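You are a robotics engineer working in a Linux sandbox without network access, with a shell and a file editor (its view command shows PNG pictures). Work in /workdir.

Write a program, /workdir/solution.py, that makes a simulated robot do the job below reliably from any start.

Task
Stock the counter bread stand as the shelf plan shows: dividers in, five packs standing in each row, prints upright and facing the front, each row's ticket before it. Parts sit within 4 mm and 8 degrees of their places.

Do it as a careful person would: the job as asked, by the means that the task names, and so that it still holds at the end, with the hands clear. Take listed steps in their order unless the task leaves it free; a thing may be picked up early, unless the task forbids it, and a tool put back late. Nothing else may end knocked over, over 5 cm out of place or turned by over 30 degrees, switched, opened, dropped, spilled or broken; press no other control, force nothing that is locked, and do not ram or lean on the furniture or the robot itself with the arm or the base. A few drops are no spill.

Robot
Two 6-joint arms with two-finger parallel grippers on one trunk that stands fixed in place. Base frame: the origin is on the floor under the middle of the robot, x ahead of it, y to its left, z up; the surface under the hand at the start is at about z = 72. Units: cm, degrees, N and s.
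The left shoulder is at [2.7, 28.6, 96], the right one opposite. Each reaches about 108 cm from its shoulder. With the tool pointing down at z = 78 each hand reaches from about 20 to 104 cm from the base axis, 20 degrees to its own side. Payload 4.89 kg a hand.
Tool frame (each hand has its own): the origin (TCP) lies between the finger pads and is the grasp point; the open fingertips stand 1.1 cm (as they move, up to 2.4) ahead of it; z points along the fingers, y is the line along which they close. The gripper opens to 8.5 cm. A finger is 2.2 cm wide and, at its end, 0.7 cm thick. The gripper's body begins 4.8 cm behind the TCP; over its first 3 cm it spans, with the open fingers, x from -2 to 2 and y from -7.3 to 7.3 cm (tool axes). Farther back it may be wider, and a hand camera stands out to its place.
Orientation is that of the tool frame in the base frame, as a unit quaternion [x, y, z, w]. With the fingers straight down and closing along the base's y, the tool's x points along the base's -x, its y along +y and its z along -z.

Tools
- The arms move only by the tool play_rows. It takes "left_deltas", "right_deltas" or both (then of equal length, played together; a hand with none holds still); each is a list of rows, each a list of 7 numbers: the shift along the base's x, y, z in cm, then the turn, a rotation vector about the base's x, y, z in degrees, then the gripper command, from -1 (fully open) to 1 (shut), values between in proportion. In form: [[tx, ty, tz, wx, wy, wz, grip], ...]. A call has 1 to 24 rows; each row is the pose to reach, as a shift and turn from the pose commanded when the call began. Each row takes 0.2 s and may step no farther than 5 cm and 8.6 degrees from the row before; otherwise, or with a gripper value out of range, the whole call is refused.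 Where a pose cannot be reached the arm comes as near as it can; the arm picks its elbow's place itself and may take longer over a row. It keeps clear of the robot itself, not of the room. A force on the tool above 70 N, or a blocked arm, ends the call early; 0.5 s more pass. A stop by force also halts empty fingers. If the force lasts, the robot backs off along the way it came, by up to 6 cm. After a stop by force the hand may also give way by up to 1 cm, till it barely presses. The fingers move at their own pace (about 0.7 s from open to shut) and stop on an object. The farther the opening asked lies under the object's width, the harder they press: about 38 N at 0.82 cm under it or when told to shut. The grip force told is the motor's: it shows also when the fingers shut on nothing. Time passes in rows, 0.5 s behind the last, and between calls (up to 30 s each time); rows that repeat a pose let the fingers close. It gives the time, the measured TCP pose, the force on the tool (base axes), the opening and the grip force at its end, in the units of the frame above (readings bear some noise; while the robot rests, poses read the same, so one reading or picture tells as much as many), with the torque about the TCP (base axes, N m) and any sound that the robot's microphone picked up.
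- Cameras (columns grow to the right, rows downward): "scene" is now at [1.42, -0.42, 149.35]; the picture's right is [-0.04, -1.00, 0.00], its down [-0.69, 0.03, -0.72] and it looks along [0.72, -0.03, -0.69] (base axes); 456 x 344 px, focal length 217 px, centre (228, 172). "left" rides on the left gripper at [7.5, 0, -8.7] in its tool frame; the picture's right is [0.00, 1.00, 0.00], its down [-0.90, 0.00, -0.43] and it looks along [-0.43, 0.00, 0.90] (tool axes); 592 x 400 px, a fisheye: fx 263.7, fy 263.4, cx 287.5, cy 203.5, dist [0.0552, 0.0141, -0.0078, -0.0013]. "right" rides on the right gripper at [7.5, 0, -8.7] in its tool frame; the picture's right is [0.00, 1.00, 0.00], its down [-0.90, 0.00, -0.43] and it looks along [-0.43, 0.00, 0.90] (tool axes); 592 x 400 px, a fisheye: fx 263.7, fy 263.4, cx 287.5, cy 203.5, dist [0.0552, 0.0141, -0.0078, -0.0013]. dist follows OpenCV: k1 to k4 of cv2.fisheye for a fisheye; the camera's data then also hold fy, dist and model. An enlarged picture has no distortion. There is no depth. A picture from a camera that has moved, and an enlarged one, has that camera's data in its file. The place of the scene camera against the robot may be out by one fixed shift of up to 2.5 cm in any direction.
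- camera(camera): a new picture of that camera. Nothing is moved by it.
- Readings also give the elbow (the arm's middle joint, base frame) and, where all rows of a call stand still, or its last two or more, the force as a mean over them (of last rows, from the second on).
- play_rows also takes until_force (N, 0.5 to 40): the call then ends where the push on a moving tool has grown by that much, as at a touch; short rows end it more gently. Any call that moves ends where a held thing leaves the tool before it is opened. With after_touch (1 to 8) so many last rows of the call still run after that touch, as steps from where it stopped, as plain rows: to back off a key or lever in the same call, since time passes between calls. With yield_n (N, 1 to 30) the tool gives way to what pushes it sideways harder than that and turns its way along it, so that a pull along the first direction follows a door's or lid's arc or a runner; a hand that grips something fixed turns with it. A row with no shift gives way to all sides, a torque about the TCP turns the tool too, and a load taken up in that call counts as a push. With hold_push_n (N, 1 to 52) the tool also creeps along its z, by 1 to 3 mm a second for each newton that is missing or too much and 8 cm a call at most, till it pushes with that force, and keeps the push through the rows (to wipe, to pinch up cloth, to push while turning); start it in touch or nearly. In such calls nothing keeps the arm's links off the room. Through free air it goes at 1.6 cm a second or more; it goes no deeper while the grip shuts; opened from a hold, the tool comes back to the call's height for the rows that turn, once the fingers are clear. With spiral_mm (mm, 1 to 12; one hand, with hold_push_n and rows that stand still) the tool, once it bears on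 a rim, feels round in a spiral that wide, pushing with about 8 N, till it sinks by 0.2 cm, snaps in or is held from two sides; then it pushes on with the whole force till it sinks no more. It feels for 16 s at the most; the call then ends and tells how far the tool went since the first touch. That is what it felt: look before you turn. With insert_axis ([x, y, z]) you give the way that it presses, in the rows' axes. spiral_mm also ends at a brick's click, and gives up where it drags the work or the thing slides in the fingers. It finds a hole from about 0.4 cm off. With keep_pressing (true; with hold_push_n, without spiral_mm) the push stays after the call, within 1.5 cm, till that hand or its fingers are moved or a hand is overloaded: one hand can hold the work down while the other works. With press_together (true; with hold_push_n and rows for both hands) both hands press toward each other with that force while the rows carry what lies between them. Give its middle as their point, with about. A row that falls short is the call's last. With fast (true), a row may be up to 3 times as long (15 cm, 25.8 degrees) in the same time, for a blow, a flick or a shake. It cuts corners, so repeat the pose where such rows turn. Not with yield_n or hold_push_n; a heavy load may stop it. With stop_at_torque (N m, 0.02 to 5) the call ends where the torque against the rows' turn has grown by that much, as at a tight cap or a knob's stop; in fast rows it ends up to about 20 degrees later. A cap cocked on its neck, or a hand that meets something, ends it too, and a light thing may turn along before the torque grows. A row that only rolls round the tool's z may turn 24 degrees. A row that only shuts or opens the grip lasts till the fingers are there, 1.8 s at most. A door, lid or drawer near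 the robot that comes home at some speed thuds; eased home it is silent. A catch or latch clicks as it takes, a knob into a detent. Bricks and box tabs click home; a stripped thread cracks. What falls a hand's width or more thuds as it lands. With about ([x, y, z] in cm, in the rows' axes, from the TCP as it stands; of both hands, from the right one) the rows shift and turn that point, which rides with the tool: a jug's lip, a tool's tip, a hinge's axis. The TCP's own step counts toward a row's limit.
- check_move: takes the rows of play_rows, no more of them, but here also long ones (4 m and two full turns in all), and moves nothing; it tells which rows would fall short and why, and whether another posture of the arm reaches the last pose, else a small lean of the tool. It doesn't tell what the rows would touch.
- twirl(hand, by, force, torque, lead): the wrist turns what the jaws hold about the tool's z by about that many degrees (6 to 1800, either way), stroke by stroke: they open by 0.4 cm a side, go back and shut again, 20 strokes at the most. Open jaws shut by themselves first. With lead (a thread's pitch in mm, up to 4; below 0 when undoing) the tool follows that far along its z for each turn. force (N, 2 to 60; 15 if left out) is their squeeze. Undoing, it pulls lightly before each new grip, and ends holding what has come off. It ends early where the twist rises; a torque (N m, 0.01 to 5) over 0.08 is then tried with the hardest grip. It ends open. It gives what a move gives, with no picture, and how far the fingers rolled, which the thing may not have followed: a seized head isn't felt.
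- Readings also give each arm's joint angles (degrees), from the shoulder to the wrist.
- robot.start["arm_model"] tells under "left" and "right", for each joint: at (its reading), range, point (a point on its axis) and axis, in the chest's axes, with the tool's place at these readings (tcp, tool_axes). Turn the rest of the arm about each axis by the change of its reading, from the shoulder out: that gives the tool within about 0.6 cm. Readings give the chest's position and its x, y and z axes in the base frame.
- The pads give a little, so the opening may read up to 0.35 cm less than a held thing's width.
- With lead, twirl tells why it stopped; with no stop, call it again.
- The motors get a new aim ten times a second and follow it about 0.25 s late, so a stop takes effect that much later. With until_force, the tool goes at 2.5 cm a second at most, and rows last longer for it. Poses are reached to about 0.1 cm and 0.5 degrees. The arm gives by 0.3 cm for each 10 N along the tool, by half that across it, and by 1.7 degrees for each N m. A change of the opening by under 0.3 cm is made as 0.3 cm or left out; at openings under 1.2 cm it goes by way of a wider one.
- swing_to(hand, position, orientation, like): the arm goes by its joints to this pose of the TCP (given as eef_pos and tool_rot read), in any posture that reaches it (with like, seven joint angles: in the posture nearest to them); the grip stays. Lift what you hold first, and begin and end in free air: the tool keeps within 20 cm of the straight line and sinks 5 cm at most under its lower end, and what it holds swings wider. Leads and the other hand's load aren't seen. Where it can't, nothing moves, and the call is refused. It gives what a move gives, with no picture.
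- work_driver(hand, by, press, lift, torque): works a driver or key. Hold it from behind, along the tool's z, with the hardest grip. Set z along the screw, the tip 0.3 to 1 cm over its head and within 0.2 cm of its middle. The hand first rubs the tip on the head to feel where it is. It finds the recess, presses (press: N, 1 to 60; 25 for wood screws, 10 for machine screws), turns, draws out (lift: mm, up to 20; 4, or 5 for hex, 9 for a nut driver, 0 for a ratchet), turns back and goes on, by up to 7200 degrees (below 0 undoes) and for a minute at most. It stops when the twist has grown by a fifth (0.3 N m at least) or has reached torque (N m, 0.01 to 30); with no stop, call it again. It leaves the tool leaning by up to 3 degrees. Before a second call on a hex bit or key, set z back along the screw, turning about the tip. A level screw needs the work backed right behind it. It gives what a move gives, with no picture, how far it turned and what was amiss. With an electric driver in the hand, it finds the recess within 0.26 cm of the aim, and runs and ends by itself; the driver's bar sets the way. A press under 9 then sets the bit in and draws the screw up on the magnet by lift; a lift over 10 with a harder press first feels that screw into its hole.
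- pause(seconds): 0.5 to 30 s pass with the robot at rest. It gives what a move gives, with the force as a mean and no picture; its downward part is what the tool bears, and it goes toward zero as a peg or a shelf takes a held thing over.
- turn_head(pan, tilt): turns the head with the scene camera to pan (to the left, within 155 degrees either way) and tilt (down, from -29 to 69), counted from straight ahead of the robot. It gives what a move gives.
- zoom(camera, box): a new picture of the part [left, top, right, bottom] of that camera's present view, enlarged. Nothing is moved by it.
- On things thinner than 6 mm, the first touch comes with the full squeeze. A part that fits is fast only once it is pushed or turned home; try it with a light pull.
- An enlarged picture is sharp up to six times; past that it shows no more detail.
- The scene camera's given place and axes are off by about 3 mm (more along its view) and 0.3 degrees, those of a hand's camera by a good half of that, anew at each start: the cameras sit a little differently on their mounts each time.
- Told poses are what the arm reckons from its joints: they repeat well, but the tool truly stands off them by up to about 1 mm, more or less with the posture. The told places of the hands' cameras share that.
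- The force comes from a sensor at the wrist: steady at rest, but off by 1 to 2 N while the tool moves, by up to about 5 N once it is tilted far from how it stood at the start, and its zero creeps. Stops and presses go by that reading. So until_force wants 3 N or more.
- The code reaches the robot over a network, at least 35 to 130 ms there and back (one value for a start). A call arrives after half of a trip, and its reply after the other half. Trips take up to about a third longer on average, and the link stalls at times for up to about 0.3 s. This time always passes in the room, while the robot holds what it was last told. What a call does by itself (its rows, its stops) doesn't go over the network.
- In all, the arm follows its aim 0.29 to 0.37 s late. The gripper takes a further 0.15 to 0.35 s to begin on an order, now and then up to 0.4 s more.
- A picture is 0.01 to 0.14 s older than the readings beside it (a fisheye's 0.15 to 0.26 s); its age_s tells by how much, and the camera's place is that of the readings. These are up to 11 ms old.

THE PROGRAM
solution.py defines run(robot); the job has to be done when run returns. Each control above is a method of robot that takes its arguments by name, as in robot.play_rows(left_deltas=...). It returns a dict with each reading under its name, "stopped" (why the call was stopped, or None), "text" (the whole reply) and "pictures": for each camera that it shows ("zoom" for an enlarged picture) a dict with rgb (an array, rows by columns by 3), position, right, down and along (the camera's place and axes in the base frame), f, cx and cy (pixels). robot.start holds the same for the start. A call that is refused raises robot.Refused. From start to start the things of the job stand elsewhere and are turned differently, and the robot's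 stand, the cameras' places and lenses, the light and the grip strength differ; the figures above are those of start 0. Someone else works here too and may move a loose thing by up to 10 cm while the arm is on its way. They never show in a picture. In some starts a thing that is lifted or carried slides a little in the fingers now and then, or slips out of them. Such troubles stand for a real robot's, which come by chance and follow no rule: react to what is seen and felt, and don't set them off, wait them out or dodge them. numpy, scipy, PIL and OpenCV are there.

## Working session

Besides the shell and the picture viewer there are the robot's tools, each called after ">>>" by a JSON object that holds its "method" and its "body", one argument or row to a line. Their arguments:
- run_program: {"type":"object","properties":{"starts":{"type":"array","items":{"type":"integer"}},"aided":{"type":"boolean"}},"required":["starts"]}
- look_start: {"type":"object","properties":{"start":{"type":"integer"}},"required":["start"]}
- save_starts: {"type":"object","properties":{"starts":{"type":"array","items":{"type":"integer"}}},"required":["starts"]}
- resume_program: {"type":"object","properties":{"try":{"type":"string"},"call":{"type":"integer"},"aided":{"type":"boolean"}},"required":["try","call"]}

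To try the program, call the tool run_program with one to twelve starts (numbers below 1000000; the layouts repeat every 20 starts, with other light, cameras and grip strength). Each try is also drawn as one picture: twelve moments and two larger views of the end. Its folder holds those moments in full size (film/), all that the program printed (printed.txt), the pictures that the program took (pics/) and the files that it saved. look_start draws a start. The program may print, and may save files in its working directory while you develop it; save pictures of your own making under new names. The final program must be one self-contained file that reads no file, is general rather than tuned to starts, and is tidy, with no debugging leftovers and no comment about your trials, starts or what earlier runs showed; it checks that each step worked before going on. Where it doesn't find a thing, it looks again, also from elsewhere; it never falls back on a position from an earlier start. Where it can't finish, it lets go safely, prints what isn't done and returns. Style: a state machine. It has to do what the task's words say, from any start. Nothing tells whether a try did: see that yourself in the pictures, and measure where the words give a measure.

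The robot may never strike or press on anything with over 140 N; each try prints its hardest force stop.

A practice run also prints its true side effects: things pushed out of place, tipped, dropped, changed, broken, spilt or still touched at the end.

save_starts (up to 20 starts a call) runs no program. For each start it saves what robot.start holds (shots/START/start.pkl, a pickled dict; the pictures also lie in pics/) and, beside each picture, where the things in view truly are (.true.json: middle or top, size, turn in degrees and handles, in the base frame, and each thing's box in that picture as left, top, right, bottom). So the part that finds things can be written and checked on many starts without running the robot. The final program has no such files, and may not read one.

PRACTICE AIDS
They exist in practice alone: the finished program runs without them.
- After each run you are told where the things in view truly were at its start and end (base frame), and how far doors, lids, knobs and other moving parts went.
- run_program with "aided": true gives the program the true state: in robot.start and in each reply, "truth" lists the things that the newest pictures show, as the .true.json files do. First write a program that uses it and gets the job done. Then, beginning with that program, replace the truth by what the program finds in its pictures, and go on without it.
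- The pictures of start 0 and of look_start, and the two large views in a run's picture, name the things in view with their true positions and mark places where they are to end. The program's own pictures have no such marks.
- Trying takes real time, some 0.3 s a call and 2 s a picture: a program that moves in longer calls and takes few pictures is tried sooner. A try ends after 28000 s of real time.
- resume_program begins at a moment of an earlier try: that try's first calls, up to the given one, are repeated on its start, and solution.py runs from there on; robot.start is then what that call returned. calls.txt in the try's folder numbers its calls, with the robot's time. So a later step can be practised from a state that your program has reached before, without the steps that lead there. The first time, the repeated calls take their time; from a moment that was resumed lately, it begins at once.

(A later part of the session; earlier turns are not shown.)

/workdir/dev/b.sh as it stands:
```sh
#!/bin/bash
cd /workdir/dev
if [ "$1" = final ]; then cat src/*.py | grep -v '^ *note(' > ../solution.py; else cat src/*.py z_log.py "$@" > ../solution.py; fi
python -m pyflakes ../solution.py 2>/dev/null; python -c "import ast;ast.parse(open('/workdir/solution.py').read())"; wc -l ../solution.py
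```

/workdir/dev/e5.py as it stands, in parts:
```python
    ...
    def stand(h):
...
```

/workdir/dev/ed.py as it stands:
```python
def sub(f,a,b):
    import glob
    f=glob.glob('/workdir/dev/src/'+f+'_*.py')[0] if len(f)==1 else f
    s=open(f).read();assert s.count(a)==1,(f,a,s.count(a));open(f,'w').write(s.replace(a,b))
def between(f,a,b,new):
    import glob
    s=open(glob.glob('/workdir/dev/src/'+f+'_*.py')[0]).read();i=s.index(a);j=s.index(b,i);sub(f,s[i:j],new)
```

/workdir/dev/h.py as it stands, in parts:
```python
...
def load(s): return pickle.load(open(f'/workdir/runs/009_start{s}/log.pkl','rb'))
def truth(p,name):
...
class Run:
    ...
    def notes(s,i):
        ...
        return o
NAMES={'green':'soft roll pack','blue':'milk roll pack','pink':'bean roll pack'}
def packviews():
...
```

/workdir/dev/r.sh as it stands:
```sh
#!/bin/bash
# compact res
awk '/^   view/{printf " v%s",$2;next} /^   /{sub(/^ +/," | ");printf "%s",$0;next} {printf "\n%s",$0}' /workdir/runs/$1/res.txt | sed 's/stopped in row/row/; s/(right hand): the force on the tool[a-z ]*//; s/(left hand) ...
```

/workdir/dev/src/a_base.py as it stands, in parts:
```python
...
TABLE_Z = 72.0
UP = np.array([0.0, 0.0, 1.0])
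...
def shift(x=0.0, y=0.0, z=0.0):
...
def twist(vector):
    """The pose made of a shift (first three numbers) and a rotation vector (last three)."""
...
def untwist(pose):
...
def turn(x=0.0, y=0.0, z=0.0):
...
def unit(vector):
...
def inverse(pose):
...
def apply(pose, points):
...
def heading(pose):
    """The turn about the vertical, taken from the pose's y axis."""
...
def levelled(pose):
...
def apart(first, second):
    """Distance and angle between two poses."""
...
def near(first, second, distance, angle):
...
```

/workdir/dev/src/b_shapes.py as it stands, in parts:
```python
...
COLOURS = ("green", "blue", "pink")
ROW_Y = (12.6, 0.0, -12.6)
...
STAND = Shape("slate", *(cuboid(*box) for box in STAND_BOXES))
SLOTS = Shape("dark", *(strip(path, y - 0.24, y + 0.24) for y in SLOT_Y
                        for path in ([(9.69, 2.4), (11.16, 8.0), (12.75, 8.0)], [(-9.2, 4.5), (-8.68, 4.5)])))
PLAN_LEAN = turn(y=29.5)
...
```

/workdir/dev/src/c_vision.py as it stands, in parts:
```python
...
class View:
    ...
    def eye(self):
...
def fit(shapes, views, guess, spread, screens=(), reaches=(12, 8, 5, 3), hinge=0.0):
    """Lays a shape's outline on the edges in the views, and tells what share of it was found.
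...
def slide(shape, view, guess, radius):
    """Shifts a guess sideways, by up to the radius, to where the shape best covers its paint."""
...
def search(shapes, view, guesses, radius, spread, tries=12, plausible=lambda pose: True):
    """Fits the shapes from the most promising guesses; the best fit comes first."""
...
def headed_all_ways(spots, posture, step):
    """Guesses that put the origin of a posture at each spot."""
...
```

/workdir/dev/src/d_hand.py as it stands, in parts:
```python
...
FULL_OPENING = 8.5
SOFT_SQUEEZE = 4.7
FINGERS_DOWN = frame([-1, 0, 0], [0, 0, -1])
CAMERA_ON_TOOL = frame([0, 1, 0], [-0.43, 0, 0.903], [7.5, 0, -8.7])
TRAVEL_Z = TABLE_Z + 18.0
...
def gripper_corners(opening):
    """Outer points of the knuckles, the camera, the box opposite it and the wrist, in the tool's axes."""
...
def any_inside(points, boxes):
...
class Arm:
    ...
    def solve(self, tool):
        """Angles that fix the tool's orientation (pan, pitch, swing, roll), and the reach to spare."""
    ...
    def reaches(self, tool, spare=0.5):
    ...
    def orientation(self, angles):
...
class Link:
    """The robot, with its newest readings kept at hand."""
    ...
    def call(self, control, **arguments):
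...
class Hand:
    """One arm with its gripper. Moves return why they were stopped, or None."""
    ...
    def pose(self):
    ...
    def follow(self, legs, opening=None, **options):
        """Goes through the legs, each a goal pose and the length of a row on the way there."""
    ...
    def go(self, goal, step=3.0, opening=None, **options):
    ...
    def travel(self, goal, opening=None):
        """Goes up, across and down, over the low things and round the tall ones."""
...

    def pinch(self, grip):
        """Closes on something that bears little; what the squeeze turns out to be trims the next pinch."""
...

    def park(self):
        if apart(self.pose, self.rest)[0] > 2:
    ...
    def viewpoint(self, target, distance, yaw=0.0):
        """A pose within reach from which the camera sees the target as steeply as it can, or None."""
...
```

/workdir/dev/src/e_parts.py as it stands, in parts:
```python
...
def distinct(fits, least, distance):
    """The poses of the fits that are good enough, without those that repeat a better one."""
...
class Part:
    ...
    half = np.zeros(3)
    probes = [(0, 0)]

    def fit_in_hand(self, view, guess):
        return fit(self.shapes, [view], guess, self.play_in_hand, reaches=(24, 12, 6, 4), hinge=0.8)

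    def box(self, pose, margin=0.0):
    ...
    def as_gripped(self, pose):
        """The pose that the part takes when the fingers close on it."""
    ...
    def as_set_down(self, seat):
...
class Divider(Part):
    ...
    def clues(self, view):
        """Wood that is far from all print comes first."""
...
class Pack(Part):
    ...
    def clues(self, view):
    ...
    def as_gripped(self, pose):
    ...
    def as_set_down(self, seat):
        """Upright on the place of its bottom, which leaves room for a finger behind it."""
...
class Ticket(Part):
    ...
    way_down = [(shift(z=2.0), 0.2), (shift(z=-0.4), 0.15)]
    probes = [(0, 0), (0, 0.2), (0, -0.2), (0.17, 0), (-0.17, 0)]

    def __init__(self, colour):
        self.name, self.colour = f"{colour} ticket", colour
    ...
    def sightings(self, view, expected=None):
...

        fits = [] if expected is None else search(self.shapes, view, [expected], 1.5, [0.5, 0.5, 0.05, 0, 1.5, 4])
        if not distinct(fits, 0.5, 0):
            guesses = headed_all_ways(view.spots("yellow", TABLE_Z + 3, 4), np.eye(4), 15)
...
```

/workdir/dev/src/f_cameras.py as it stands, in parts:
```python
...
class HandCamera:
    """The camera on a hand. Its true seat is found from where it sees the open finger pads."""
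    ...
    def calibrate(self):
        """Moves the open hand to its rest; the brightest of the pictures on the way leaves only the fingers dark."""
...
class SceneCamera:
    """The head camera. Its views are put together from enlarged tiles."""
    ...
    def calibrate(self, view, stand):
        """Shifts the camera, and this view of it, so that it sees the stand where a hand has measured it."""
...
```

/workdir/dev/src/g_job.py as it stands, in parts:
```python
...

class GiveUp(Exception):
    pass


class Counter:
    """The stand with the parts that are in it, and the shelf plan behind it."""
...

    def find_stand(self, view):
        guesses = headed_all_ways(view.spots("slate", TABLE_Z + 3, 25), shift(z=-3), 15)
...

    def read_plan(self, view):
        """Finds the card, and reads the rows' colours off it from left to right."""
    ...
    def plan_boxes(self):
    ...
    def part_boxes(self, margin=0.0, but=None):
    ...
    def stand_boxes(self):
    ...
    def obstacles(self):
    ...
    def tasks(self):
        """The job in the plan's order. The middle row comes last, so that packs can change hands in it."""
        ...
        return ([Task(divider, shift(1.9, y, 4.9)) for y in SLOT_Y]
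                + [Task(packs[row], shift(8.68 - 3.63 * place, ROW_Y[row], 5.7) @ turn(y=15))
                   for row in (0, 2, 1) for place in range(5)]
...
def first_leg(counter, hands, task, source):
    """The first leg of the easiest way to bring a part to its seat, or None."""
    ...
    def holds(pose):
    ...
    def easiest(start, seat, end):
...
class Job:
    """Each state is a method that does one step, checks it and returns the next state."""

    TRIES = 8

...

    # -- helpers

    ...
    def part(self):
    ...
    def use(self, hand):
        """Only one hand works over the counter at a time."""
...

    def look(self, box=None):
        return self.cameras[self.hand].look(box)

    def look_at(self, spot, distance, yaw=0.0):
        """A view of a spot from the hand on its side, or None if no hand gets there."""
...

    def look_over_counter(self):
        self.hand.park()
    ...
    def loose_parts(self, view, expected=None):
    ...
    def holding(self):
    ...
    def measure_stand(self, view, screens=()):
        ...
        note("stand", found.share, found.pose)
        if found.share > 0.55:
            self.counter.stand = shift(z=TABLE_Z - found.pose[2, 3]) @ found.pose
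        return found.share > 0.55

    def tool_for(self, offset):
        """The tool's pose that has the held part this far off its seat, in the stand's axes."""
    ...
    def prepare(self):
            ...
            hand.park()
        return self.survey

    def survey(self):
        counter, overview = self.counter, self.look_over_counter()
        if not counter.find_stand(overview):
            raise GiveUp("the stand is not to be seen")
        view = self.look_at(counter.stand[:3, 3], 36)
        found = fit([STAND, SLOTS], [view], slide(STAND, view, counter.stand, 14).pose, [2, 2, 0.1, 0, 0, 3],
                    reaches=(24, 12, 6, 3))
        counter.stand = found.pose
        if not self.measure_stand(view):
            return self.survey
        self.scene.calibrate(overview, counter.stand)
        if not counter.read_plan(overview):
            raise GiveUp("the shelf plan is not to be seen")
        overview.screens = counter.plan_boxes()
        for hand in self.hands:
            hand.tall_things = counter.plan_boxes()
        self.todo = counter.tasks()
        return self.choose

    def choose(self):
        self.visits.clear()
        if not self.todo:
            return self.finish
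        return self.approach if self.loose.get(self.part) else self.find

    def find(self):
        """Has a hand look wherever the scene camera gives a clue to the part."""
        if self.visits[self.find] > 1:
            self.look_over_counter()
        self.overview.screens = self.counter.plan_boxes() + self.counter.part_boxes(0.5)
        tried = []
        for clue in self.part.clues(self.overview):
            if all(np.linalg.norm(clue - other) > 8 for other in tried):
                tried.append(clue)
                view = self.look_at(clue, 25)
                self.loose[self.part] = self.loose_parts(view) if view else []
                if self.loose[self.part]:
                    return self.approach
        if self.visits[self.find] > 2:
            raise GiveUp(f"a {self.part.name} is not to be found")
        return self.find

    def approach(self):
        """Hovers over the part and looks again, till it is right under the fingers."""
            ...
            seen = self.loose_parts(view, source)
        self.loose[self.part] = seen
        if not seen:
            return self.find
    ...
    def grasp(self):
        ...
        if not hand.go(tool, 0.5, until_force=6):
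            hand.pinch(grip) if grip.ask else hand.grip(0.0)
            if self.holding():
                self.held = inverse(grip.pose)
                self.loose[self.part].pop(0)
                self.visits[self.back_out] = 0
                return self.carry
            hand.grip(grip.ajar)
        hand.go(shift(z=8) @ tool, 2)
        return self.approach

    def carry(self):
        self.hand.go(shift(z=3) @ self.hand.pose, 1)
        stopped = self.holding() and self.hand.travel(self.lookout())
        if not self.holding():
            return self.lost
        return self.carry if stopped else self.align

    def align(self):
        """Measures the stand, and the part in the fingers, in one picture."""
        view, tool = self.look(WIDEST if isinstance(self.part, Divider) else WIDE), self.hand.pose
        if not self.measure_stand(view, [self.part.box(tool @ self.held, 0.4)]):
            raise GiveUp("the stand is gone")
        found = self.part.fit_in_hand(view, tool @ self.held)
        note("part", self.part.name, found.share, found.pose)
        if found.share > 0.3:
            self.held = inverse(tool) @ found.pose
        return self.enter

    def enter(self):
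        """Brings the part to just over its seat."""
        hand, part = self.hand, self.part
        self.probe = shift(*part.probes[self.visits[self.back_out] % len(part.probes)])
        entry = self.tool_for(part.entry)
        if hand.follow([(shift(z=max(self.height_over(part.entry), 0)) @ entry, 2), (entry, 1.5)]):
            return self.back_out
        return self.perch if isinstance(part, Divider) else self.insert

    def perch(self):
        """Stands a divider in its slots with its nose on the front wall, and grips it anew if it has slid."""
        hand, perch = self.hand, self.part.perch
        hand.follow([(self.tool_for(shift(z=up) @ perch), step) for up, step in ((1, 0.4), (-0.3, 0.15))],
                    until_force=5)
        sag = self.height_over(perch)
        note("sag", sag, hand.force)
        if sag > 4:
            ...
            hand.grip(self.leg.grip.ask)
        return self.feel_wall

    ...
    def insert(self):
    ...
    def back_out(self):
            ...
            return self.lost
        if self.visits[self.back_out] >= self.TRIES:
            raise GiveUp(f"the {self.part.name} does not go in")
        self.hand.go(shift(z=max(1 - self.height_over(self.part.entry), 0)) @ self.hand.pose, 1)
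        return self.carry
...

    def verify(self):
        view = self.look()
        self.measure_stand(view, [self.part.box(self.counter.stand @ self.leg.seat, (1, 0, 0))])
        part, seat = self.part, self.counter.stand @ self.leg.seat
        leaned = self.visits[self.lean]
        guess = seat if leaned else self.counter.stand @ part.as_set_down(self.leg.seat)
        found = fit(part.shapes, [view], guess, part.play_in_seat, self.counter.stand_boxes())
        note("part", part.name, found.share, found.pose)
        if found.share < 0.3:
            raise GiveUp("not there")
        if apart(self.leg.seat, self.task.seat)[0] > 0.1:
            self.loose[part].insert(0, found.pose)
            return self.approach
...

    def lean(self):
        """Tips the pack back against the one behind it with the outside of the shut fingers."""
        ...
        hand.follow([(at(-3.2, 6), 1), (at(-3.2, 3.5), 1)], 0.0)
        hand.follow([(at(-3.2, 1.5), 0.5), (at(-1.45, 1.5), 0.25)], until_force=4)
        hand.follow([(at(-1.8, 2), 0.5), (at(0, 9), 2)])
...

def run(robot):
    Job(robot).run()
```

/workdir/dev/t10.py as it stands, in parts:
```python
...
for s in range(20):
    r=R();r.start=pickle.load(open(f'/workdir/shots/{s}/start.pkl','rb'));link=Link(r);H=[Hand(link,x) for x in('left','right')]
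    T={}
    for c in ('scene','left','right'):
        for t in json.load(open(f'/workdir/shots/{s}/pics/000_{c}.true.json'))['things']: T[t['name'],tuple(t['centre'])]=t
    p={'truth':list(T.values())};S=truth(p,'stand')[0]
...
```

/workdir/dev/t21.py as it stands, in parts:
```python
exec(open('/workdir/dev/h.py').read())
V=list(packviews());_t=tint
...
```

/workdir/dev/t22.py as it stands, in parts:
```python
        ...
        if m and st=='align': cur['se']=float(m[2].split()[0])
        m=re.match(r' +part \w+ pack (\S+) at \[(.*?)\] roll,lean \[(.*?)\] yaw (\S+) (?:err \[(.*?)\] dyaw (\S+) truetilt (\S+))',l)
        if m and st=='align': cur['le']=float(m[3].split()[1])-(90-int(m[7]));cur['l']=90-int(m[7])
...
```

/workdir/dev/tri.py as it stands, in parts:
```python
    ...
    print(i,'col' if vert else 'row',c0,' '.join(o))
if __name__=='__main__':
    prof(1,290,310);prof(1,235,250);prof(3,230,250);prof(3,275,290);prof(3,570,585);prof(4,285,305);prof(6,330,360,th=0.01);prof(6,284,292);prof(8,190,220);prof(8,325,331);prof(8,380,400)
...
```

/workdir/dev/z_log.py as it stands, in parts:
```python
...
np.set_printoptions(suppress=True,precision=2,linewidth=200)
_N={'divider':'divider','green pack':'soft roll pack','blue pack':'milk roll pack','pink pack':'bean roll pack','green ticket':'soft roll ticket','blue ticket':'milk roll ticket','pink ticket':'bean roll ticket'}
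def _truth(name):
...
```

```bash
cd /workdir/dev && cat > /tmp/e.py <<'E'
from ed import sub, between
between('d','    def reaches(self, tool, spare=0.5):','    def orientation(', '''    def spare(self, tool):
        """How much farther than this the arm could reach; below 0 if it can't take the pose."""
        (pan, _, swing, roll), left_over = self.solve(tool)
        return left_over if abs(roll) < 170 and 20 < swing < 160 and abs(pan) < 75 else -1.0

''')
sub('d','''            stopped = self.link.call("play_rows", **{f"{self.side}_deltas": rows}, **options)["stopped"]
''','''            reply = self.link.call("play_rows", **{f"{self.side}_deltas": rows}, **options)
            stopped = reply["stopped"] or next((name for name in reply if "out of reach" in name), None)
''')
between('d','    def viewpoint(','            tool = shift(*(target - sight))','''    def viewpoint(self, target, distance, glance, yaw):
        """A pose from which the camera sees the target that far off the vertical, or as near to it as it can."""
        outward = unit((target - self.arm.base) * [1, 1, 0])
        for slant in range(0, 61, 5):
            tool = twist([0, 0, 0, *(slant * np.cross(outward, UP))]) @ turn(z=yaw) @ FINGERS_DOWN
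            sight = apply(tool @ CAMERA_ON_TOOL @ turn(x=25 - glance), [0, 0, distance])
''')
sub('d','self.arm.reaches(tool, 1.0) and tool[2, 3] > TABLE_Z + 14','self.arm.spare(tool) > 1 and tool[2, 3] > TABLE_Z + 14')
sub('g','self.hand.arm.reaches(pose) and','self.hand.arm.spare(pose) > 0.5 and')
sub('g','''    def fit_stand(self''','''    def over(self, part, seat, offset):
        """A part's pose this far, in the stand's axes, off where it is set down in a seat."""
        seat = part.as_set_down(seat)
        place = shift(*seat[:3, 3])
        return self.stand @ place @ offset @ inverse(place) @ seat

    def way_in(self, part, seat):
        """The poses that a hand has to allow for when it brings a part into a seat."""
        offsets = [shift(z=1.5) @ part.entry, *(offset for offset, _ in part.way_down)]
        leant = [offset @ turn(y=-part.play_in_hand[4]) for offset in offsets]
        return [self.over(part, seat, offset) for offset in (np.eye(4), *offsets, *leant)]

    def fit_stand(self''')
between('g','    def holds(pose):','    def easiest(','''    def holds(poses):
        costs = {}
        for hand, (index, grip) in itertools.product(hands, enumerate(part.grips)):
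            tools = [pose @ grip.pose for pose in poses]
            spare = min(hand.arm.spare(tool) for tool in [shift(z=TRAVEL_Z - tools[0][2, 3]) @ tools[0], *tools])
            corners = np.concatenate([apply(tool, gripper_corners(grip.width + part.let_go)) for tool in tools])
            if spare > 0.4 and not any_inside(corners, obstacles):
                across = abs(tools[0][1, 3] - hand.arm.base[1])
                costs[hand, index] = grip.cost / 2 + 0.5 * max(0.0, 2 - spare) + across / 100
        return costs

''')
sub('g','holds(part.as_gripped(source)), [holds(counter.stand @ part.as_set_down(seat)) for','holds([part.as_gripped(source)]), [holds(counter.way_in(part, seat)) for')
sub('g','between = holds(counter.stand @ stop)','between = holds(counter.way_in(part, stop))')
between('g','        seat = self.part.as_set_down(self.leg.seat)\n        place','\n    def lookout','''        return self.counter.over(self.part, self.leg.seat, self.probe @ offset) @ inverse(self.held)
''')
E
PYTHONPATH=. python /tmp/e.py
cat > t23.py <<'E'
# offline planning over all layouts
exec(open('/workdir/dev/h.py').read())
import json
class R0: pass
def plan_pose(s):
    f=f'/tmp/plan{s}.pkl'
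    if os.path.exists(f): return pickle.load(open(f,'rb'))
    for d in sorted(glob.glob('/workdir/runs/0[1-9]*_start*/log.pkl'))[::-1]:
        if int(d.split('start')[1].split('/')[0])%20==s:
            try:
                for e in Run(d.split('/')[3]).v:
                    for b in e[4]:
                        if tuple(b[1])[1]<-20: pickle.dump(b[0],open(f,'wb'));return b[0]
            except Exception: pass
def layout(s):
    r=R0();r.start=pickle.load(open(f'/workdir/shots/{s}/start.pkl','rb'));link=Link(r);H=[Hand(link,x) for x in('left','right')]
    T={}
    for c in ('scene','left','right'):
        for t in json.load(open(f'/workdir/shots/{s}/pics/000_{c}.true.json'))['things']: T[t['name'],tuple(t['centre'])]=t
    p={'truth':list(T.values())};C=Counter();C.stand=S=truth(p,'stand')[0];C.order=COLOURS;C.plan=plan_pose(s)
    if C.plan is None:
        q={10:(92.2,-15.2,-6),11:(97.2,3.3,2)}.get(s,(S[0,3]+21,S[1,3]+3,0));C.plan=shift(q[0],q[1],72.1)@turn(z=q[2])@PLAN_LEAN
    m=truth(p,'milk roll pack')[0];g=truth(p,'soft roll pack')[0];tk=truth(p,'soft roll ticket')[0]
    col=lambda m,y=0:[levelled(m)@shift(5.17*k,y)@turn(y=15) for k in range(5)]
    return C,H,truth(p,'divider')[:2]+col(g)+col(m,-12.5)+col(m)+[tk,tk@shift(y=15.2),tk@shift(y=7.6)]
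if __name__=='__main__':
  rng=np.random.default_rng(int(os.environ.get('SEED',0)));J=float(os.environ.get('J',0))
  for s in map(int,sys.argv[1:] or range(20)):
    C,H,src=layout(s);o=[];t0=time.time()
    D=shift(*rng.uniform(-J,J,2));C.stand=D@C.stand;C.plan=D@C.plan
    for task,P in zip(C.tasks(),src):
        w='';P=D@P
        for _ in range(3):
            leg=first_leg(C,H,task,P)
            if not leg: w+='XXX';break
            w+=leg.hand.side[0]+str([g is leg.grip for g in task.part.grips].index(True))
            if apart(leg.seat,task.seat)[0]<.1: break
            P=C.stand@leg.seat;w+='>'
        o.append(w);C.placed.append(task)
    print(s,*o,'%.1fs'%(time.time()-t0))
E
python t23.py
```

```text
0 r0 r0 r4 r2 r0 r0 r0 r4 l0>r0 l1 l0 l0 l1 l0 l0 l0 l0 r2 r5>r0 r4 1.7s
1 r1 r0 l3 r0>l0 r4 r2 r0 r2 l0>r0 l0>r0 l3 l1 l0>r6 l3 l1 l0 l0 r2 r13 r4 2.0s
2 r0 r0 l0 r0 r0 r0 r0 l1 l0 l0 l0 l0 l0 l0 l0 l0 l0 r0 r0 r0 1.3s
3 r1 r0 r2>l12 r2>l10>l10> r2>l10 r2>l10 r2>l10 l7 l7 l7 l7 l7 l7 l7 l4 l7 l7 r2>l7 r5>l6 r4 2.7s
4 r0 r0 r10 r0>l10 r0>l10 r0>l8 r0>l8 l0 l0 l2 l2 l7 l2 l2 l4 l7 l7 r0>l0 r2 r0 2.2s
5 r0 r0 r0 r0 r0 r0 r0 r0 r0 r0 l1 l1 r0 l0 l0 l0 l0 r0 r2 r0 1.3s
6 r0 r0 r0 r0 r0 r0 r0 r4 r4 l3 l1 l0 l1 l0 l0 l0 l2 r0 r0 r0 1.3s
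7 r0 r0 r0 r0 r0 r0 r0 r0 r2 l1 l0 l0 l0 l0 l0 l0 l0 r0 r0 r0 1.3s
8 r0 r0 l0 r0 r0 r0 r0 l1 l0 l0 l0 l0 l0 l0 l0 l0 l0 r0 r0 r0 1.3s
9 r0 r0 r0 r0 r0 r0 r0 r0 r0 l1 l0 l0 l1 l0 l0 l0 l0 r0 r0 r0 1.3s
10 r0 r0 r0 r0 r0 r0 r0 r0 r0 r2 l1 l0 r0 l0 l0 l0 l0 r0 r0 r0 1.3s
11 r0 r0 r0 r0 r0 r0 r0 r0 l1 l0 l0 l0 l0 l0 l0 l0 l0 r0 r0 r0 1.3s
12 r0 r0 l0 l0 r2 r0 r0 r6 l1 l0 l0 l0 l0 l0 l0 l0 l0 r0 r0 r0 1.3s
13 r0 r0 l0 l0 r0 r0 r0 l1 l0 l0 l0 l0 l0 l0 l0 l0 l0 r0 r0 r0 1.3s
14 r0 r0 l1 r2 r0 r0 r0 l1 l0 l0 l0 l0 l0 l0 l0 l0 l0 r0 r4 r2 1.4s
15 r0 r0 l1 r4 r2 r0 r0 l3 l1 l0 l0 l0 l0 l0 l0 l0 l0 r0 r0 r0 1.3s
16 r0 r0 l1 r2 r0 r0 r0 r4 l3 l1 l0 l0 l0 l0 l0 l0 l0 r0 r0 r0 1.3s
17 r1 r0 l1 l3 r4 r2 r0 r2 r4 l1 l0 l0 l1 l0 l0 l0 l0 r12 r12 r12 1.8s
18 r0 r0 r0 r0 r0 r0 r0 r2 l0>r0 l0>r0 l3 l1 l3 l1 l0 l0 l0 r0 r0 r0 1.6s
19 r0 r0 r0 r0 r0 r0 r0 r0 r2 l3 l1 l0 l1 l0 l0 l0 l0 r0 r4 r2 1.2s
```

```bash
cd /workdir/dev && cat > /tmp/t.py <<'E'
__name__='x'
exec(open('/workdir/dev/t23.py').read())
for s in (3,4):
  C,H,src=layout(s);T=C.tasks();print(C.stand[:3,3],heading(C.stand),C.plan[:3,3])
  for k in (2,3,4):
    C.placed=T[:k];task=T[k];part=task.part;ob=C.obstacles()
    for h in H:
        o=[]
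        for i,g in enumerate(part.grips):
            tools=[p@g.pose for p in C.way_in(part,task.seat)]
            sp=[h.arm.spare(t) for t in tools]
            hit=sorted({(j) for n,t in enumerate(tools) for j,b in enumerate(ob) if any_inside(apply(t,gripper_corners(g.width+part.let_go)),[b])})
            if max(sp)>0: o.append('%d:%.1f/%.1f%s'%(i,min(sp[:7]),min(sp),hit or ''))
        print(s,k,h.side,*o)
E
python /tmp/t.py
```

```text
[82.2  1.1 72. ] -100.0 [108.61   5.49  72.61]
3 2 left 4:-1.0/-1.0 6:-1.0/-1.0 10:-0.8/-0.8 12:2.8/2.8
3 2 right 2:-1.5/-6.0 4:1.3/-2.9 6:3.7/-0.1 8:-1.5/-6.0 10:1.3/-2.9 12:3.7/-0.1
3 3 left 4:-1.0/-1.0 6:-1.0/-1.0[14] 10:0.3/0.1 12:4.2/4.1[14]
3 3 right 2:-3.6/-8.2 4:-0.9/-5.3 6:1.4/-2.5[14] 8:-3.6/-8.2 10:-0.9/-5.3 12:1.4/-2.5[14]
3 4 left 4:-1.0/-1.0 6:-1.0/-1.0[15] 8:-3.2/-3.7 10:1.3/0.9 12:5.3/4.9[15]
3 4 right 4:-3.2/-7.7 6:-1.0/-5.0[15] 10:-3.2/-7.7 12:-1.0/-5.0[15]
[78.3 -0.5 72. ] -81.0 [103.01   4.15  72.2 ]
4 2 left 2:-2.7/-2.7 4:0.5/0.5 6:3.2/3.2 8:-2.7/-2.7 10:0.5/0.5 12:3.2/3.2
4 2 right 2:-1.0/-2.7 4:-1.0/-1.0 6:-1.0/-1.0 8:0.5/-2.7 10:4.1/1.1 12:7.3/4.5
4 3 left 0:-4.1/-4.1 2:-1.0/-1.0 4:-1.0/-1.0 6:-1.0/-1.0[14] 7:-4.9/-4.9 8:-0.4/-0.4 10:2.9/2.9 12:5.6/5.6[14]
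4 3 right 4:-1.0/-1.0 6:-1.0/-1.0[14] 8:-0.6/-4.0 10:2.9/-0.3 12:6.0/3.1[14]
4 4 left 0:-2.0/-2.0 2:-1.0/-1.0 4:-1.0/-1.0 6:-1.0/-1.0[15] 7:-2.8/-2.8 8:1.8/1.8 10:5.2/5.2 12:8.0/8.0[15]
4 4 right 2:-1.9/-5.4 4:1.6/-1.8 6:-1.0/-1.0[15] 8:-1.9/-5.4 10:1.6/-1.8 12:4.5/1.5[15]
```

```bash
cd /workdir/dev && cat > /tmp/e.py <<'E'
from ed import sub, between
sub('e','abs(tilt) / 90 - 0.2), 3.5','abs(tilt) / 70 - 0.2), 3.5')
sub('e','(0, -10, 10, -20, 20, -30, 30)]','(0, -9, 9, -17, 17, -24, 24, -31, 31)]')
sub('g','for way in ways if way.hand)','for way in ways if way.cost < np.inf)')
E
PYTHONPATH=. python /tmp/e.py; python t23.py 0 1 3 4 17 18; for sd in 1 2 3 4; do SEED=$sd J=4 python t23.py | grep XXX; done
```

```text
0 r0 r0 r4 r2 r0 r0 r0 r4 r8 l3 l0 l0 l3 l0 l0 l0 l0 r2 r5>r0 r4 1.9s
1 r1 r0 l3 r8 r4 r2 r0 r2 r8 l0>r0 l3 l1 r8 l3 l1 l0 l0 r2 r13 r4 1.5s
3 r1 r0 r2>l16 r2>l14 r2>l14 r2>l14 r2>l14 l9 l9 l9 l9 l9 l9 l9 l9 l9 l9 r2>l7 r5>l6 r4 2.4s
4 r0 r0 r14 r14 r16 r0>l10 r0>l10 l0 l0 l2 l4 l9 l2 l2 l4 l9 l9 r0>l0 r2 r0 2.1s
17 r1 r0 l1 l3 r6 r2 r0 r2 r4 l1 l0 l0 l3 l0 l0 l0 l0 r12 r12 r12 2.1s
18 r0 r0 r2 r0 r0 r0 r0 r4 l0>r0 l7 l3 l1 l3 l1 l0 l0 l0 r0 r0 r0 1.7s
3 r2 r0 XXX r4>l16 r4>l16 r4>l16 r4>l16 l9 l9 l9 l9 l11 l10 l10 l9 l9 l9 r4>l9 XXX r5 2.4s
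1 r1 r0 XXX r0>l1 r6 r2 r0 r2 r8 l0>r0 l0>r0 l5 r8 l0>r4 l5 l1 l0 r4 r13 r5 2.7s
1 r1 r0 XXX l7 r8 r4 r2 r6 l0>r0 l0>r0 l7 l3 XXX l0>r6 l3 l0 l0 r4 r13 r5 2.8s
0 r0 r0 r8 r4 r2 r0 r0 r6 l0>r0 l7 l3 l0 l0>r0 l3 l0 l0 l0 r4 XXX r5 1.7s
1 r1 r0 XXX XXX r8 r4 r0 r6 r8 l0>r0 l0>r0 l7 XXX l0>r6 l0>r0 l3 l0 r12 r13 r13 3.1s
3 r5 r0 XXX r2>l16 r2>l16 r2>l16 r2>l16 l9 l9 l9 l9 l11 l10 l10 l10 l9 l9 r4>l9 XXX r5 2.7s
```

```bash
cd /workdir/dev && cat > /tmp/e.py <<'E'
from ed import sub, between
between('g','    def find_stand(self, view):','    def read_plan(','''    def stand_sightings(self, view):
        guesses = headed_all_ways(view.spots("slate", TABLE_Z + 3, 25), shift(z=-3), 15)
        fits = search([STAND], view, guesses, 15, [3, 3, 1.5, 0, 0, 8])
        return [shift(z=TABLE_Z - pose[2, 3]) @ pose for pose in distinct(fits, 0.55, 10)]

''')
sub('g','''

class GiveUp(''','''SWEEP = [np.array([x, y * way, TABLE_Z + 3]) for x, way in ((65, 1), (90, -1)) for y in (-50, -25, 0, 25, 50)]


class GiveUp(''')
sub('g','shift(8.68 - 3.63 * place, ROW_Y[row], 5.7)','shift(8.78 - 3.65 * place, ROW_Y[row], 5.7)')
between('g','    TRIES = 8','    # -- helpers','''    VISITS = 12

    def __init__(self, robot):
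        self.link = Link(robot)
        self.hands = [Hand(self.link, side) for side in ("left", "right")]
        self.cameras = {hand: HandCamera(hand) for hand in self.hands}
        self.scene = SceneCamera(self.link)
        self.counter = Counter()
        self.visits = collections.Counter()
        self.todo, self.undone = [], []
        self.overview, self.loose, self.last_seen = None, {}, []
        self.hand, self.leg, self.held, self.taken_at = self.hands[0], None, None, None
        self.probe, self.standing = np.eye(4), None

    def run(self):
        state = self.prepare
        while state:
            self.visits[state] += 1
            try:
                if self.visits[state] > self.VISITS:
                    raise GiveUp(f"the step '{state.__name__}' does not succeed")
                state = state()
            except (GiveUp, self.link.robot.Refused) as reason:
                print(f"Trouble: {reason}.")
                state = None if state in (self.give_up, self.inspect) else self.give_up
        undone = [task.part.name for task in self.undone + self.todo] if self.counter.order else ["the whole job"]
        print(f"Not done: {', '.join(undone)}." if undone else "The stand is stocked.")

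''')
between('g','    def look_at(','    def look_over_counter','''    def views_of(self, spots, distance, glance=13, yaw=0):
        """One view after the other of the spots, each from the free hand on its side."""
        free = [hand for hand in self.hands if self.held is None or hand is not self.leg.hand]
        for index, spot in enumerate(spots):
            if any(np.linalg.norm(spot - other) < 5 for other in spots[:index]):
                continue
            for hand in sorted(free, key=lambda hand: abs(hand.arm.base[1] - spot[1]) - 20 * (hand is self.hand)):
                pose = hand.viewpoint(spot, distance, glance, yaw)
                if pose is not None and not self.use(hand).travel(pose, FULL_OPENING):
                    yield self.look()
                    break

''')
between('g','    def survey(self):','    def approach(self):','''    def survey(self):
        """Finds the stand with the scene camera, or else with a hand's, and measures it from close by."""
        counter, overview = self.counter, self.look_over_counter()
        views = itertools.chain([overview], self.views_of(SWEEP[:5], 45))
        for rough in itertools.chain.from_iterable(map(counter.stand_sightings, views)):
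            for view in self.views_of([rough[:3, 3]], 36):
                counter.stand = fit([STAND], [view], slide(STAND, view, rough, 14).pose, [2, 2, 0.1, 0, 0, 3],
                                    reaches=(24, 12, 6, 3)).pose
                if self.measure_stand(view):
                    self.scene.calibrate(overview, counter.stand)
                    return self.choose if counter.order else self.read_plan
        raise GiveUp("the stand is not to be found")

    def read_plan(self):
        counter = self.counter
        views = itertools.chain([self.overview], self.views_of([spot + (10, 0, 8) for spot in SWEEP[5:]], 45, 60))
        if not any(map(counter.read_plan, views)):
            raise GiveUp("the shelf plan is not to be found")
        for hand in self.hands:
            hand.tall_things = counter.plan_boxes()
        self.todo = counter.tasks()
        return self.choose

    def choose(self):
        if not self.todo:
            return self.inspect
        if self.held is not None:
            return self.carry
        return self.approach if self.loose.get(self.part) else self.find

    def find(self):
        """Has a hand look where the part was last, where the scene camera gives a clue, and at last all over."""
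        again = self.visits[self.find] > 1
        if again:
            self.look_over_counter()
        self.overview.screens = self.counter.plan_boxes() + self.counter.part_boxes(0.5)
        spots = self.last_seen + self.part.clues(self.overview) + SWEEP * again
        for view in self.views_of(spots, 25, self.part.glance):
            self.loose[self.part] = self.loose_parts(view)
            if self.loose[self.part]:
                return self.approach
        if again:
            raise GiveUp(f"a {self.part.name} is not to be found")
        return self.find

''')
sub('g','''        self.loose[self.part] = seen
''','''        self.loose[self.part], self.last_seen = seen, [source[:3, 3]]
''')
sub('g','''            hand.pinch(grip) if grip.ask else hand.grip(0.0)
            if self.holding():
                self.held = inverse(grip.pose)
''','''            hand.close(grip)
            if self.holding():
                self.held, self.taken_at = inverse(grip.pose), tool
''')
sub('g','''                self.visits[self.back_out] = 0
''','')
between('d','    def pinch(self, grip):','    def park(','''    def close(self, grip):
        """Shuts on a thin part. A wide one is only pinched; what the squeeze turns out to be trims the next pinch."""
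        for _ in range(3 if grip.ask else 0):
            self.grip(grip.ask + self.trim)
            self.trim = float(np.clip(self.trim + (self.squeeze - SOFT_SQUEEZE) / 80, -0.15, 0.1))
            if 2.5 < self.squeeze < 7:
                return
            self.grip(grip.width + 0.4)
        self.grip(grip.ask and grip.ask + self.trim)

''')
sub('g','''        self.hand.go(shift(z=3) @ self.hand.pose, 1)
        stopped = self.holding() and self.hand.travel(self.lookout())
''','''        hand = self.use(self.leg.hand)
        hand.go(shift(z=3) @ hand.pose, 1)
        stopped = self.holding() and hand.travel(self.lookout())
''')
sub('g','''            raise GiveUp("the stand is gone")
''','''            return self.survey
''')
between('g','        """Stands a divider in its slots','        return self.feel_wall','''        """Stands a divider in its slots with its nose on the front wall, and grips it anew in case it has slid."""
        hand, perch = self.hand, self.part.perch
        touched = hand.follow([(self.tool_for(shift(z=up) @ perch), step) for up, step in ((1, 0.4), (-0.5, 0.15))],
                              until_force=5)
        note("sag", self.height_over(perch), hand.force)
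        if not touched or self.height_over(perch) > 3.5:
            return self.back_out
        hand.grip(self.leg.grip.ajar)
        hand.go(self.tool_for(perch), 0.4, until_force=5)
        hand.close(self.leg.grip)
''')
sub('g','''        if self.visits[self.back_out] >= self.TRIES:
            raise GiveUp(f"the {self.part.name} does not go in")
''','')
between('g','    def verify(self):','    def lean(self):','''    def verify(self):
        """Looks at the part that was set down; one that stands badly, or only for a while, is taken up again."""
        part, place = self.part, self.part.as_set_down(self.leg.seat)
        self.standing = self.measure_part(place)
        if self.standing is None:
            return self.lost
        if apart(self.leg.seat, self.task.seat)[0] > 0.1 or not near(self.standing, self.counter.stand @ place, 0.55, 8):
            self.loose[part].insert(0, self.standing)
            return self.approach
        return self.lean if isinstance(part, Pack) else self.tick_off

''')
sub('g','''    def tool_for(self''','''    def measure_part(self, place):
        """The pose of the part near a place in the stand, or None."""
        part, counter, view = self.part, self.counter, self.look()
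        self.measure_stand(view, [part.box(counter.stand @ place, (1, 0, 0))])
        found = fit(part.shapes, [view], counter.stand @ place, part.play_in_seat, counter.stand_boxes())
        note("part", part.name, found.share, found.pose)
        return found.pose if found.share > 0.3 else None

    def tool_for(self''')
between('g','''        hand.grip(grip.ajar)
        return self.verify

    def lost''','def run(robot)','''        hand.grip(grip.ajar)
        leaning = self.measure_part(self.task.seat)
        if leaning is None:
            return self.lost
        return self.lean if leaning[:3, 2] @ foot[:3, 0] < 0.12 and self.visits[self.lean] < 3 else self.tick_off

    def tick_off(self):
        self.counter.placed.append(self.todo.pop(0))
        self.visits.clear()
        self.last_seen = []
        return self.choose

    def lost(self):
        """The part has left the fingers, or its place: it is looked for afresh."""
        self.held, self.loose[self.part] = None, []
        self.last_seen = [np.append(self.hand.pose[:2, 3], TABLE_Z + 3)]
        return self.find

    def give_up(self):
        """Puts back what is held, and goes on without this kind of part if the rest can do without it."""
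        if self.held is not None:
            hand = self.use(self.leg.hand)
            hand.travel(shift(z=8) @ self.taken_at)
            hand.go(self.taken_at, 0.4, until_force=4)
            hand.grip(self.leg.grip.ajar)
            self.held = None
        dropped = [task for task in self.todo if task.part is self.part or isinstance(self.part, Divider)]
        self.undone += dropped
        self.todo = self.todo[len(dropped):]
        self.visits.clear()
        self.last_seen = []
        return self.choose

    def inspect(self):
        self.hand.park()


''')
sub('g','(at(-1.45, 1.5), 0.25)]','(at(0.3 * self.visits[self.lean] - 1.75, 1.5), 0.25)]')
sub('e','''    probes = [(0, 0)]

    def fit_in''','''    probes = [(0, 0)]
    glance = 13

    def fit_in''')
sub('e','''    probes = [(0, 0), (0, 0.2), (0, -0.2), (0.17, 0), (-0.17, 0)]
''','''    probes = [(0, 0), (0, 0.2), (0, -0.2), (0.17, 0), (-0.17, 0)]
    glance = 38
''')
sub('e','''        fits = [] if expected is None else search(self.shapes, view, [expected], 1.5, [0.5, 0.5, 0.05, 0, 1.5, 4])
''','''        guesses = [] if expected is None else [expected @ turn(z=yaw) for yaw in (0, -12, 12)]
        fits = search(self.shapes, view, guesses, 1.5, [0.5, 0.5, 0.05, 0, 1.5, 4])
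''')
sub('d','for slant in range(0, 61, 5):','for slant in range(max(glance - 38, 0), 61, 5):')
sub('d','turn(x=25 - glance)','turn(x=25 - min(glance, 38))')
E
PYTHONPATH=. python /tmp/e.py; ./b.sh
grep -h "^   stand" ../runs/020_*/res.txt | awk '{print $2}' | sort -n | head -8 | tr '\n' ' '; echo; grep -h -A3 "^verify .* ticket\|^verify divider" ../runs/020_*/res.txt | grep " part" | awk '{$1="";print}' | sed 's/roll,lean//; s/err.*//' | sort -k3 | awk 'NR%3==0' | cut -c1-90; for s in 0 17; do ./r.sh 020_start$s | grep -B3 "^back_out" | grep -v "^enter\|^back_out" | cut -c1-220; done; ./r.sh 020_start5 | grep -B4 "^back_out" | grep -v "^enter\|^back_out" | cut -c1-260
```

```text
1393 ../solution.py
0.51 0.51 0.52 0.52 0.53 0.53 0.53 0.53 
 blue ticket 0.51 at [-12.28 -0.01 2.98]  [-0.1 0.6] yaw -0.2 
 blue ticket 0.52 at [-12.24 0.03 3.02]  [0.1 0. ] yaw -0.2 
 green ticket 0.88 at [-12.34 12.58 2.95]  [ 0.1 -0.2] yaw 0.3 
 pink ticket 0.92 at [-12.23 -12.54 3.01]  [ 0.1 -0.6] yaw -0.7
 pink ticket 0.92 at [-12.26 -12.57 3.01]  [0.1 0.3] yaw 0.0
 blue ticket 0.92 at [-12.29 0.01 2.97]  [-0.2 1.4] yaw -0.5 
 blue ticket 0.93 at [-12.24 -0. 2.97]  [0. 0.2] yaw 0.2 
 green ticket 0.93 at [-12.24 12.61 2.97]  [-0. 0.5] yaw 0.1 
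 divider 0.96 at [ 1.87 -6.24 4.9 ]  [-0. 0.] yaw 0.0 
 divider 0.97 at [ 1.92 -6.25 4.9 ]  [-0. 0.] yaw 0.2 
 divider 0.95 at [ 1.93 -6.3 4.9 ]  [-0. 0.] yaw 0.1 
 divider 0.96 at [ 1.96 -6.25 4.91]  [-0. 0.] yaw 0.2 
 divider 0.97 at [1.81 6.28 4.91]  [ 0. -0.] yaw -0.0 
 divider 0.97 at [1.92 6.29 4.91]  [-0. 0.] yaw -0.2 
 divider 0.96 at [1.95 6.24 4.9 ]  [-0. 0.] yaw 0.2 
 divider 0.97 at [1.96 6.25 4.9 ]  [-0. 0.] yaw 0.2 
align blue ticket 18 call 428 t 946.3 v88 | stand 0.81 [0.26 0.04 0.02 0.04] | part blue ticket 0.89 at [-12.42 -3.67 14.16] roll,lean [ 0.5 -0.1] yaw 0.3 err [ 0.06 0.14 -0.24] dyaw 0.4 truetilt 0
insert blue ticket 18 call 430 t 950.0 | STOP call 431 row 16 ([63.71, -18.7, 78.1], [-0.8, -0.6, -1.6]) | in [-0.02 0. 0.87] [-0.8 -0.6 -1.6] TRUE [-12.05 -12.69 4.1 ] y0 t0 h[73.9, 78.3]
--
align blue ticket 18 call 434 t 959.6 v89 | stand 0.82 [ 0.22 0.05 0.03 -0.06] | part blue ticket 0.89 at [-12.21 -3.71 14.29] roll,lean [0. 0.1] yaw -0.2 err [ 0.02 0.12 -0.31] dyaw -0.2 truetilt 0
insert blue ticket 18 call 436 t 963.3 | STOP call 437 row 18 ([63.62, -18.54, 77.92], [-1.3, -0.6, -2.6]) | in [-0.04 -0.04 0.61] [-1.3 -0.6 -2.6] TRUE [-12.04 -12.51 3.9 ] y0 t0 h[73.7, 78.1]
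align pink ticket 19 call 424 t 906.0 v84 | stand 0.94 [0.16 0.06 0.07 0.52] | part pink ticket 0.72 at [-12.24 -6.25 14.33] roll,lean [-0.1 -0.8] yaw -0.1 
insert pink ticket 19 call 426 t 909.3 | STOP call 427 row 16 ([68.86, -10.2, 77.43], [-0.1, 0.7, -1.5]) | in [0.01 0.02 0.79] [-0.1 0.7 -1.5] 
--
align pink ticket 19 call 430 t 919.1 v85 | stand 0.95 [0.17 0.08 0.07 0.53] | part pink ticket 0.72 at [-12.25 -6.23 14.4 ] roll,lean [ 0.1 -0.6] yaw -0.1 
insert pink ticket 19 call 432 t 922.4 | STOP call 433 row 15 ([68.89, -10.0, 77.66], [0.0, 0.6, -0.5]) | in [0.03 0.03 1.01] [ 0. 0.6 -0.5] 
perch divider 0 call 36 t 54.9 | STOP call 38 row 5 ([71.25, -9.63, 79.64], [-0.4, 0.3, 0.0]) | sag 0.28 [-0.4 0.3 0. ] TRUE [1.09 6.28 6. ] y0 t6 h[74.4, 81.7]
feel_wall divider 0 call 41 t 65.8 | STOP call 43 row 10 ([71.46, -9.7, 82.04], [-0.5, 1.4, 0.4]) | wall -0.13 [-0.5 1.4 0.4]
insert divider 0 call 43 t 70.3 | STOP call 44 row 23 ([71.71, -9.64, 79.23], [0.1, 4.4, 1.4]) | in [0.05 0.04 0.65] [0.1 4.4 1.4] TRUE [1.79 6.27 5.9 ] y0 t3 h[74.9, 80.9]
--
perch divider 1 call 67 t 129.8 | STOP call 69 row 6 ([71.4, -22.29, 79.61], [-0.9, 0.9, 0.7]) | sag 0.25 [-0.9 0.9 0.7] TRUE [ 1.01 -6.31 6. ] y0 t6 h[74.4, 81.7]
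feel_wall divider 1 call 69 t 137.0 | STOP call 71 row 9 ([71.47, -22.28, 82.13], [-0.3, 1.6, -0.4]) | wall -0.29 [-0.3 1.6 -0.4]
insert divider 1 call 71 t 141.1 | STOP call 72 row 21 ([71.75, -22.25, 79.56], [0.8, 3.2, -0.8]) | in [0.07 0.09 0.98] [ 0.8 3.2 -0.8] TRUE [ 1.61 -6.32 6. ] y0 t5 h[74.6, 81.4]
```

```bash
cd /workdir/dev && cat > t24.py <<'E'
# stand error per hand in tool frame
exec(open('/workdir/dev/h.py').read())
for d in sorted(glob.glob(f'/workdir/runs/{sys.argv[1]}_start*')):
    R=Run(d[14:]);G=collections.defaultdict(list);low=[]
    for i,e in enumerate(R.v):
        for tag,a in R.notes(i):
            if tag=='stand' and e[8]=='align':
                T=truth({'truth':e[5]},'stand')
                if a[0]<.62: low.append('%d:%.2f'%(i,a[0]))
                if not T or abs(e[6][2,2])<.99: continue
                G[round(e[3][0,3],4)].append([*(e[6][:3,:3].T@(a[1]-T[0])[:3,3])[:2],heading(inverse(T[0])@a[1])])
    print(d[23:],*['%d %s+-%s'%(len(v),np.mean(v,0),np.std(v,0)) for v in G.values()],*low)
E
python t24.py 020
```

```text
0 7 [0.06 0.07 0.2 ]+-[0.03 0.05 0.08] 7 [0.01 0.17 0.28]+-[0.01 0.02 0.08]
13 6 [ 0.04 -0.06  0.41]+-[0.02 0.03 0.03] 11 [0.09 0.13 0.46]+-[0.02 0.02 0.03]
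14 6 [0.03 0.04 0.03]+-[0.03 0.03 0.05] 9 [ 0.    0.04 -0.09]+-[0.02 0.02 0.02]
15 7 [-0.07  0.08 -0.15]+-[0.03 0.05 0.1 ] 8 [-0.11  0.01 -0.12]+-[0.02 0.01 0.02]
17 2 [-0.04  0.06  0.49]+-[0.07 0.04 0.04] 6 [0.06 0.04 0.61]+-[0.03 0.03 0.04]
2 9 [-0.1  -0.01 -0.06]+-[0.03 0.05 0.09] 10 [-0.01  0.15 -0.35]+-[0.01 0.07 0.07]
3 1 [-0.19  0.19  0.13]+-[0. 0. 0.]
4 2 [0.   0.05 0.28]+-[0.02 0.01 0.01]
5 15 [-0.24 -0.12 -0.2 ]+-[0.02 0.04 0.03] 4 [-0.02  0.03 -0.4 ]+-[0.03 0.01 0.02]
6 10 [ 0.04  0.   -0.61]+-[0.05 0.04 0.05] 3 [-0.02  0.16 -0.28]+-[0.02 0.01 0.02]
7 6 [-0.04 -0.01 -0.4 ]+-[0.04 0.03 0.03]
9 12 [-0.07 -0.07 -0.62]+-[0.04 0.04 0.03] 6 [-0.11  0.03 -0.63]+-[0.01 0.02 0.03]
```

```bash
cd /workdir/dev && cat > /tmp/e.py <<'E'
from ed import sub, between
sub('f','''    def look(self, box=None):
        screens''','''    def true_up(self, stand):
        """Looks at the stand before and after half a turn of the wrist, and aims the camera so that both agree."""
        hand, middle, fits = self.hand, stand[:3, 3] + 4 * UP, []
        over = hand.viewpoint(middle, 27, 13, 0)
        for roll in () if over is None else (-90, 90):
            hand.travel(over @ turn(z=roll), 0.0)
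            fits.append(fit([STAND, SLOTS], [self.look()], stand, [0.3, 0.3, 0.04, 0, 0, 0.6]))
        if fits and min(found.share for found in fits) > 0.6:
            sideways = (fits[1].pose - fits[0].pose)[:3, 3] @ hand.pose[:3, 1] / 2
            aim = turn(x=np.degrees(sideways / apply(inverse(hand.pose), middle)[2]))
            self.correction = inverse(CAMERA_ON_TOOL) @ aim @ CAMERA_ON_TOOL @ self.correction
            note("aim", sideways, fits[0].share, fits[1].share)

    def look(self, box=None):
        screens''')
sub('g','''        self.todo = counter.tasks()
        return self.choose
''','''        self.todo = counter.tasks()
        return self.true_up

    def true_up(self):
        for hand in sorted(self.hands, key=lambda hand: hand is not self.hand):
            self.cameras[self.use(hand)].true_up(self.counter.stand)
        return self.choose
''')
sub('g','''        if found.share > 0.55:
            self.counter.stand = shift(z=TABLE_Z - found.pose[2, 3]) @ found.pose
        return found.share > 0.55''','''        if found.share > 0.6:
            self.counter.stand = shift(z=TABLE_Z - found.pose[2, 3]) @ found.pose
        return found.share > 0.6''')
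E
PYTHONPATH=. python /tmp/e.py
cat > x_drop.py <<'E'

# ---- DEV: injected drops
_RNG=[None];_PLAN=[None]
def _plan(job):
    if _PLAN[0] is None:
        r=_RNG[0]=np.random.default_rng(int(job.link.robot.start['pictures']['scene']['rgb'].sum())+SEED)
        _PLAN[0]=WHEN(r);_w('   dropplan',_PLAN[0])
    return _PLAN[0]
_carry=Job.carry
def _dcarry(self):
    k=20-len(self.todo)
    if k not in _plan(self): return _carry(self)
    _PLAN[0].remove(k);r=_RNG[0];hand=self.hand
    hand.go(shift(z=3)@hand.pose,1)
    def play(poses,opening=None,**o):
        d=np.cumsum([apart(a,b)[0] for a,b in zip([hand.pose]+poses,poses)])
        at=r.uniform(2,20) if r.random()<.55 else r.uniform(10,d[-1])
        j=min(int(np.searchsorted(d,at)),20);origin=hand.pose;g=[1-2*x/FULL_OPENING for x in(hand.asked,self.leg.grip.width+.9)]
        rows=[[*(p-origin)[:3,3].tolist(),*untwist(p@inverse(origin))[3:].tolist(),g[i>=j]] for i,p in enumerate((poses+poses[-1:]*3)[:j+3])]
        self.link.call('play_rows',**{hand.side+'_deltas':rows});self.link.call('pause',seconds=1);hand.grip(hand.asked);_w('   DROP',at,d[-1]);return 'x'
    hand.play=lambda *a,**k:(hand.__dict__.pop('play'),play(*a,**k))[1]
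    hand.travel(self.lookout())
    return self.lost
Job.carry=_dcarry
E
cat > x2.py <<'E'
SEED=1
WHEN=lambda r:[2+int(r.integers(5)),7,12+int(r.integers(5)),17,18]
def _lost(self):
    self.held=None;spot=np.append(self.hand.pose[:2,3],75)
    for yaw in (0,-100,100):
        for v in self.views_of([spot],28,25,yaw): pass
    self.look_over_counter()
    _w('   FELL',spot,*[(t['centre'],t['yaw'],t['tilt'],t['foot_top_z']) for P,t in _truth(_N[self.part.name]) if not(abs(t['centre'][2]-75.7)<.15 and 70<t['tilt']<80) and not any_inside(P[:3,3],self.counter.part_boxes())])
    return self.give_up
Job.lost=_lost
E
./b.sh x_drop.py x2.py
```

```text
1445 ../solution.py
```

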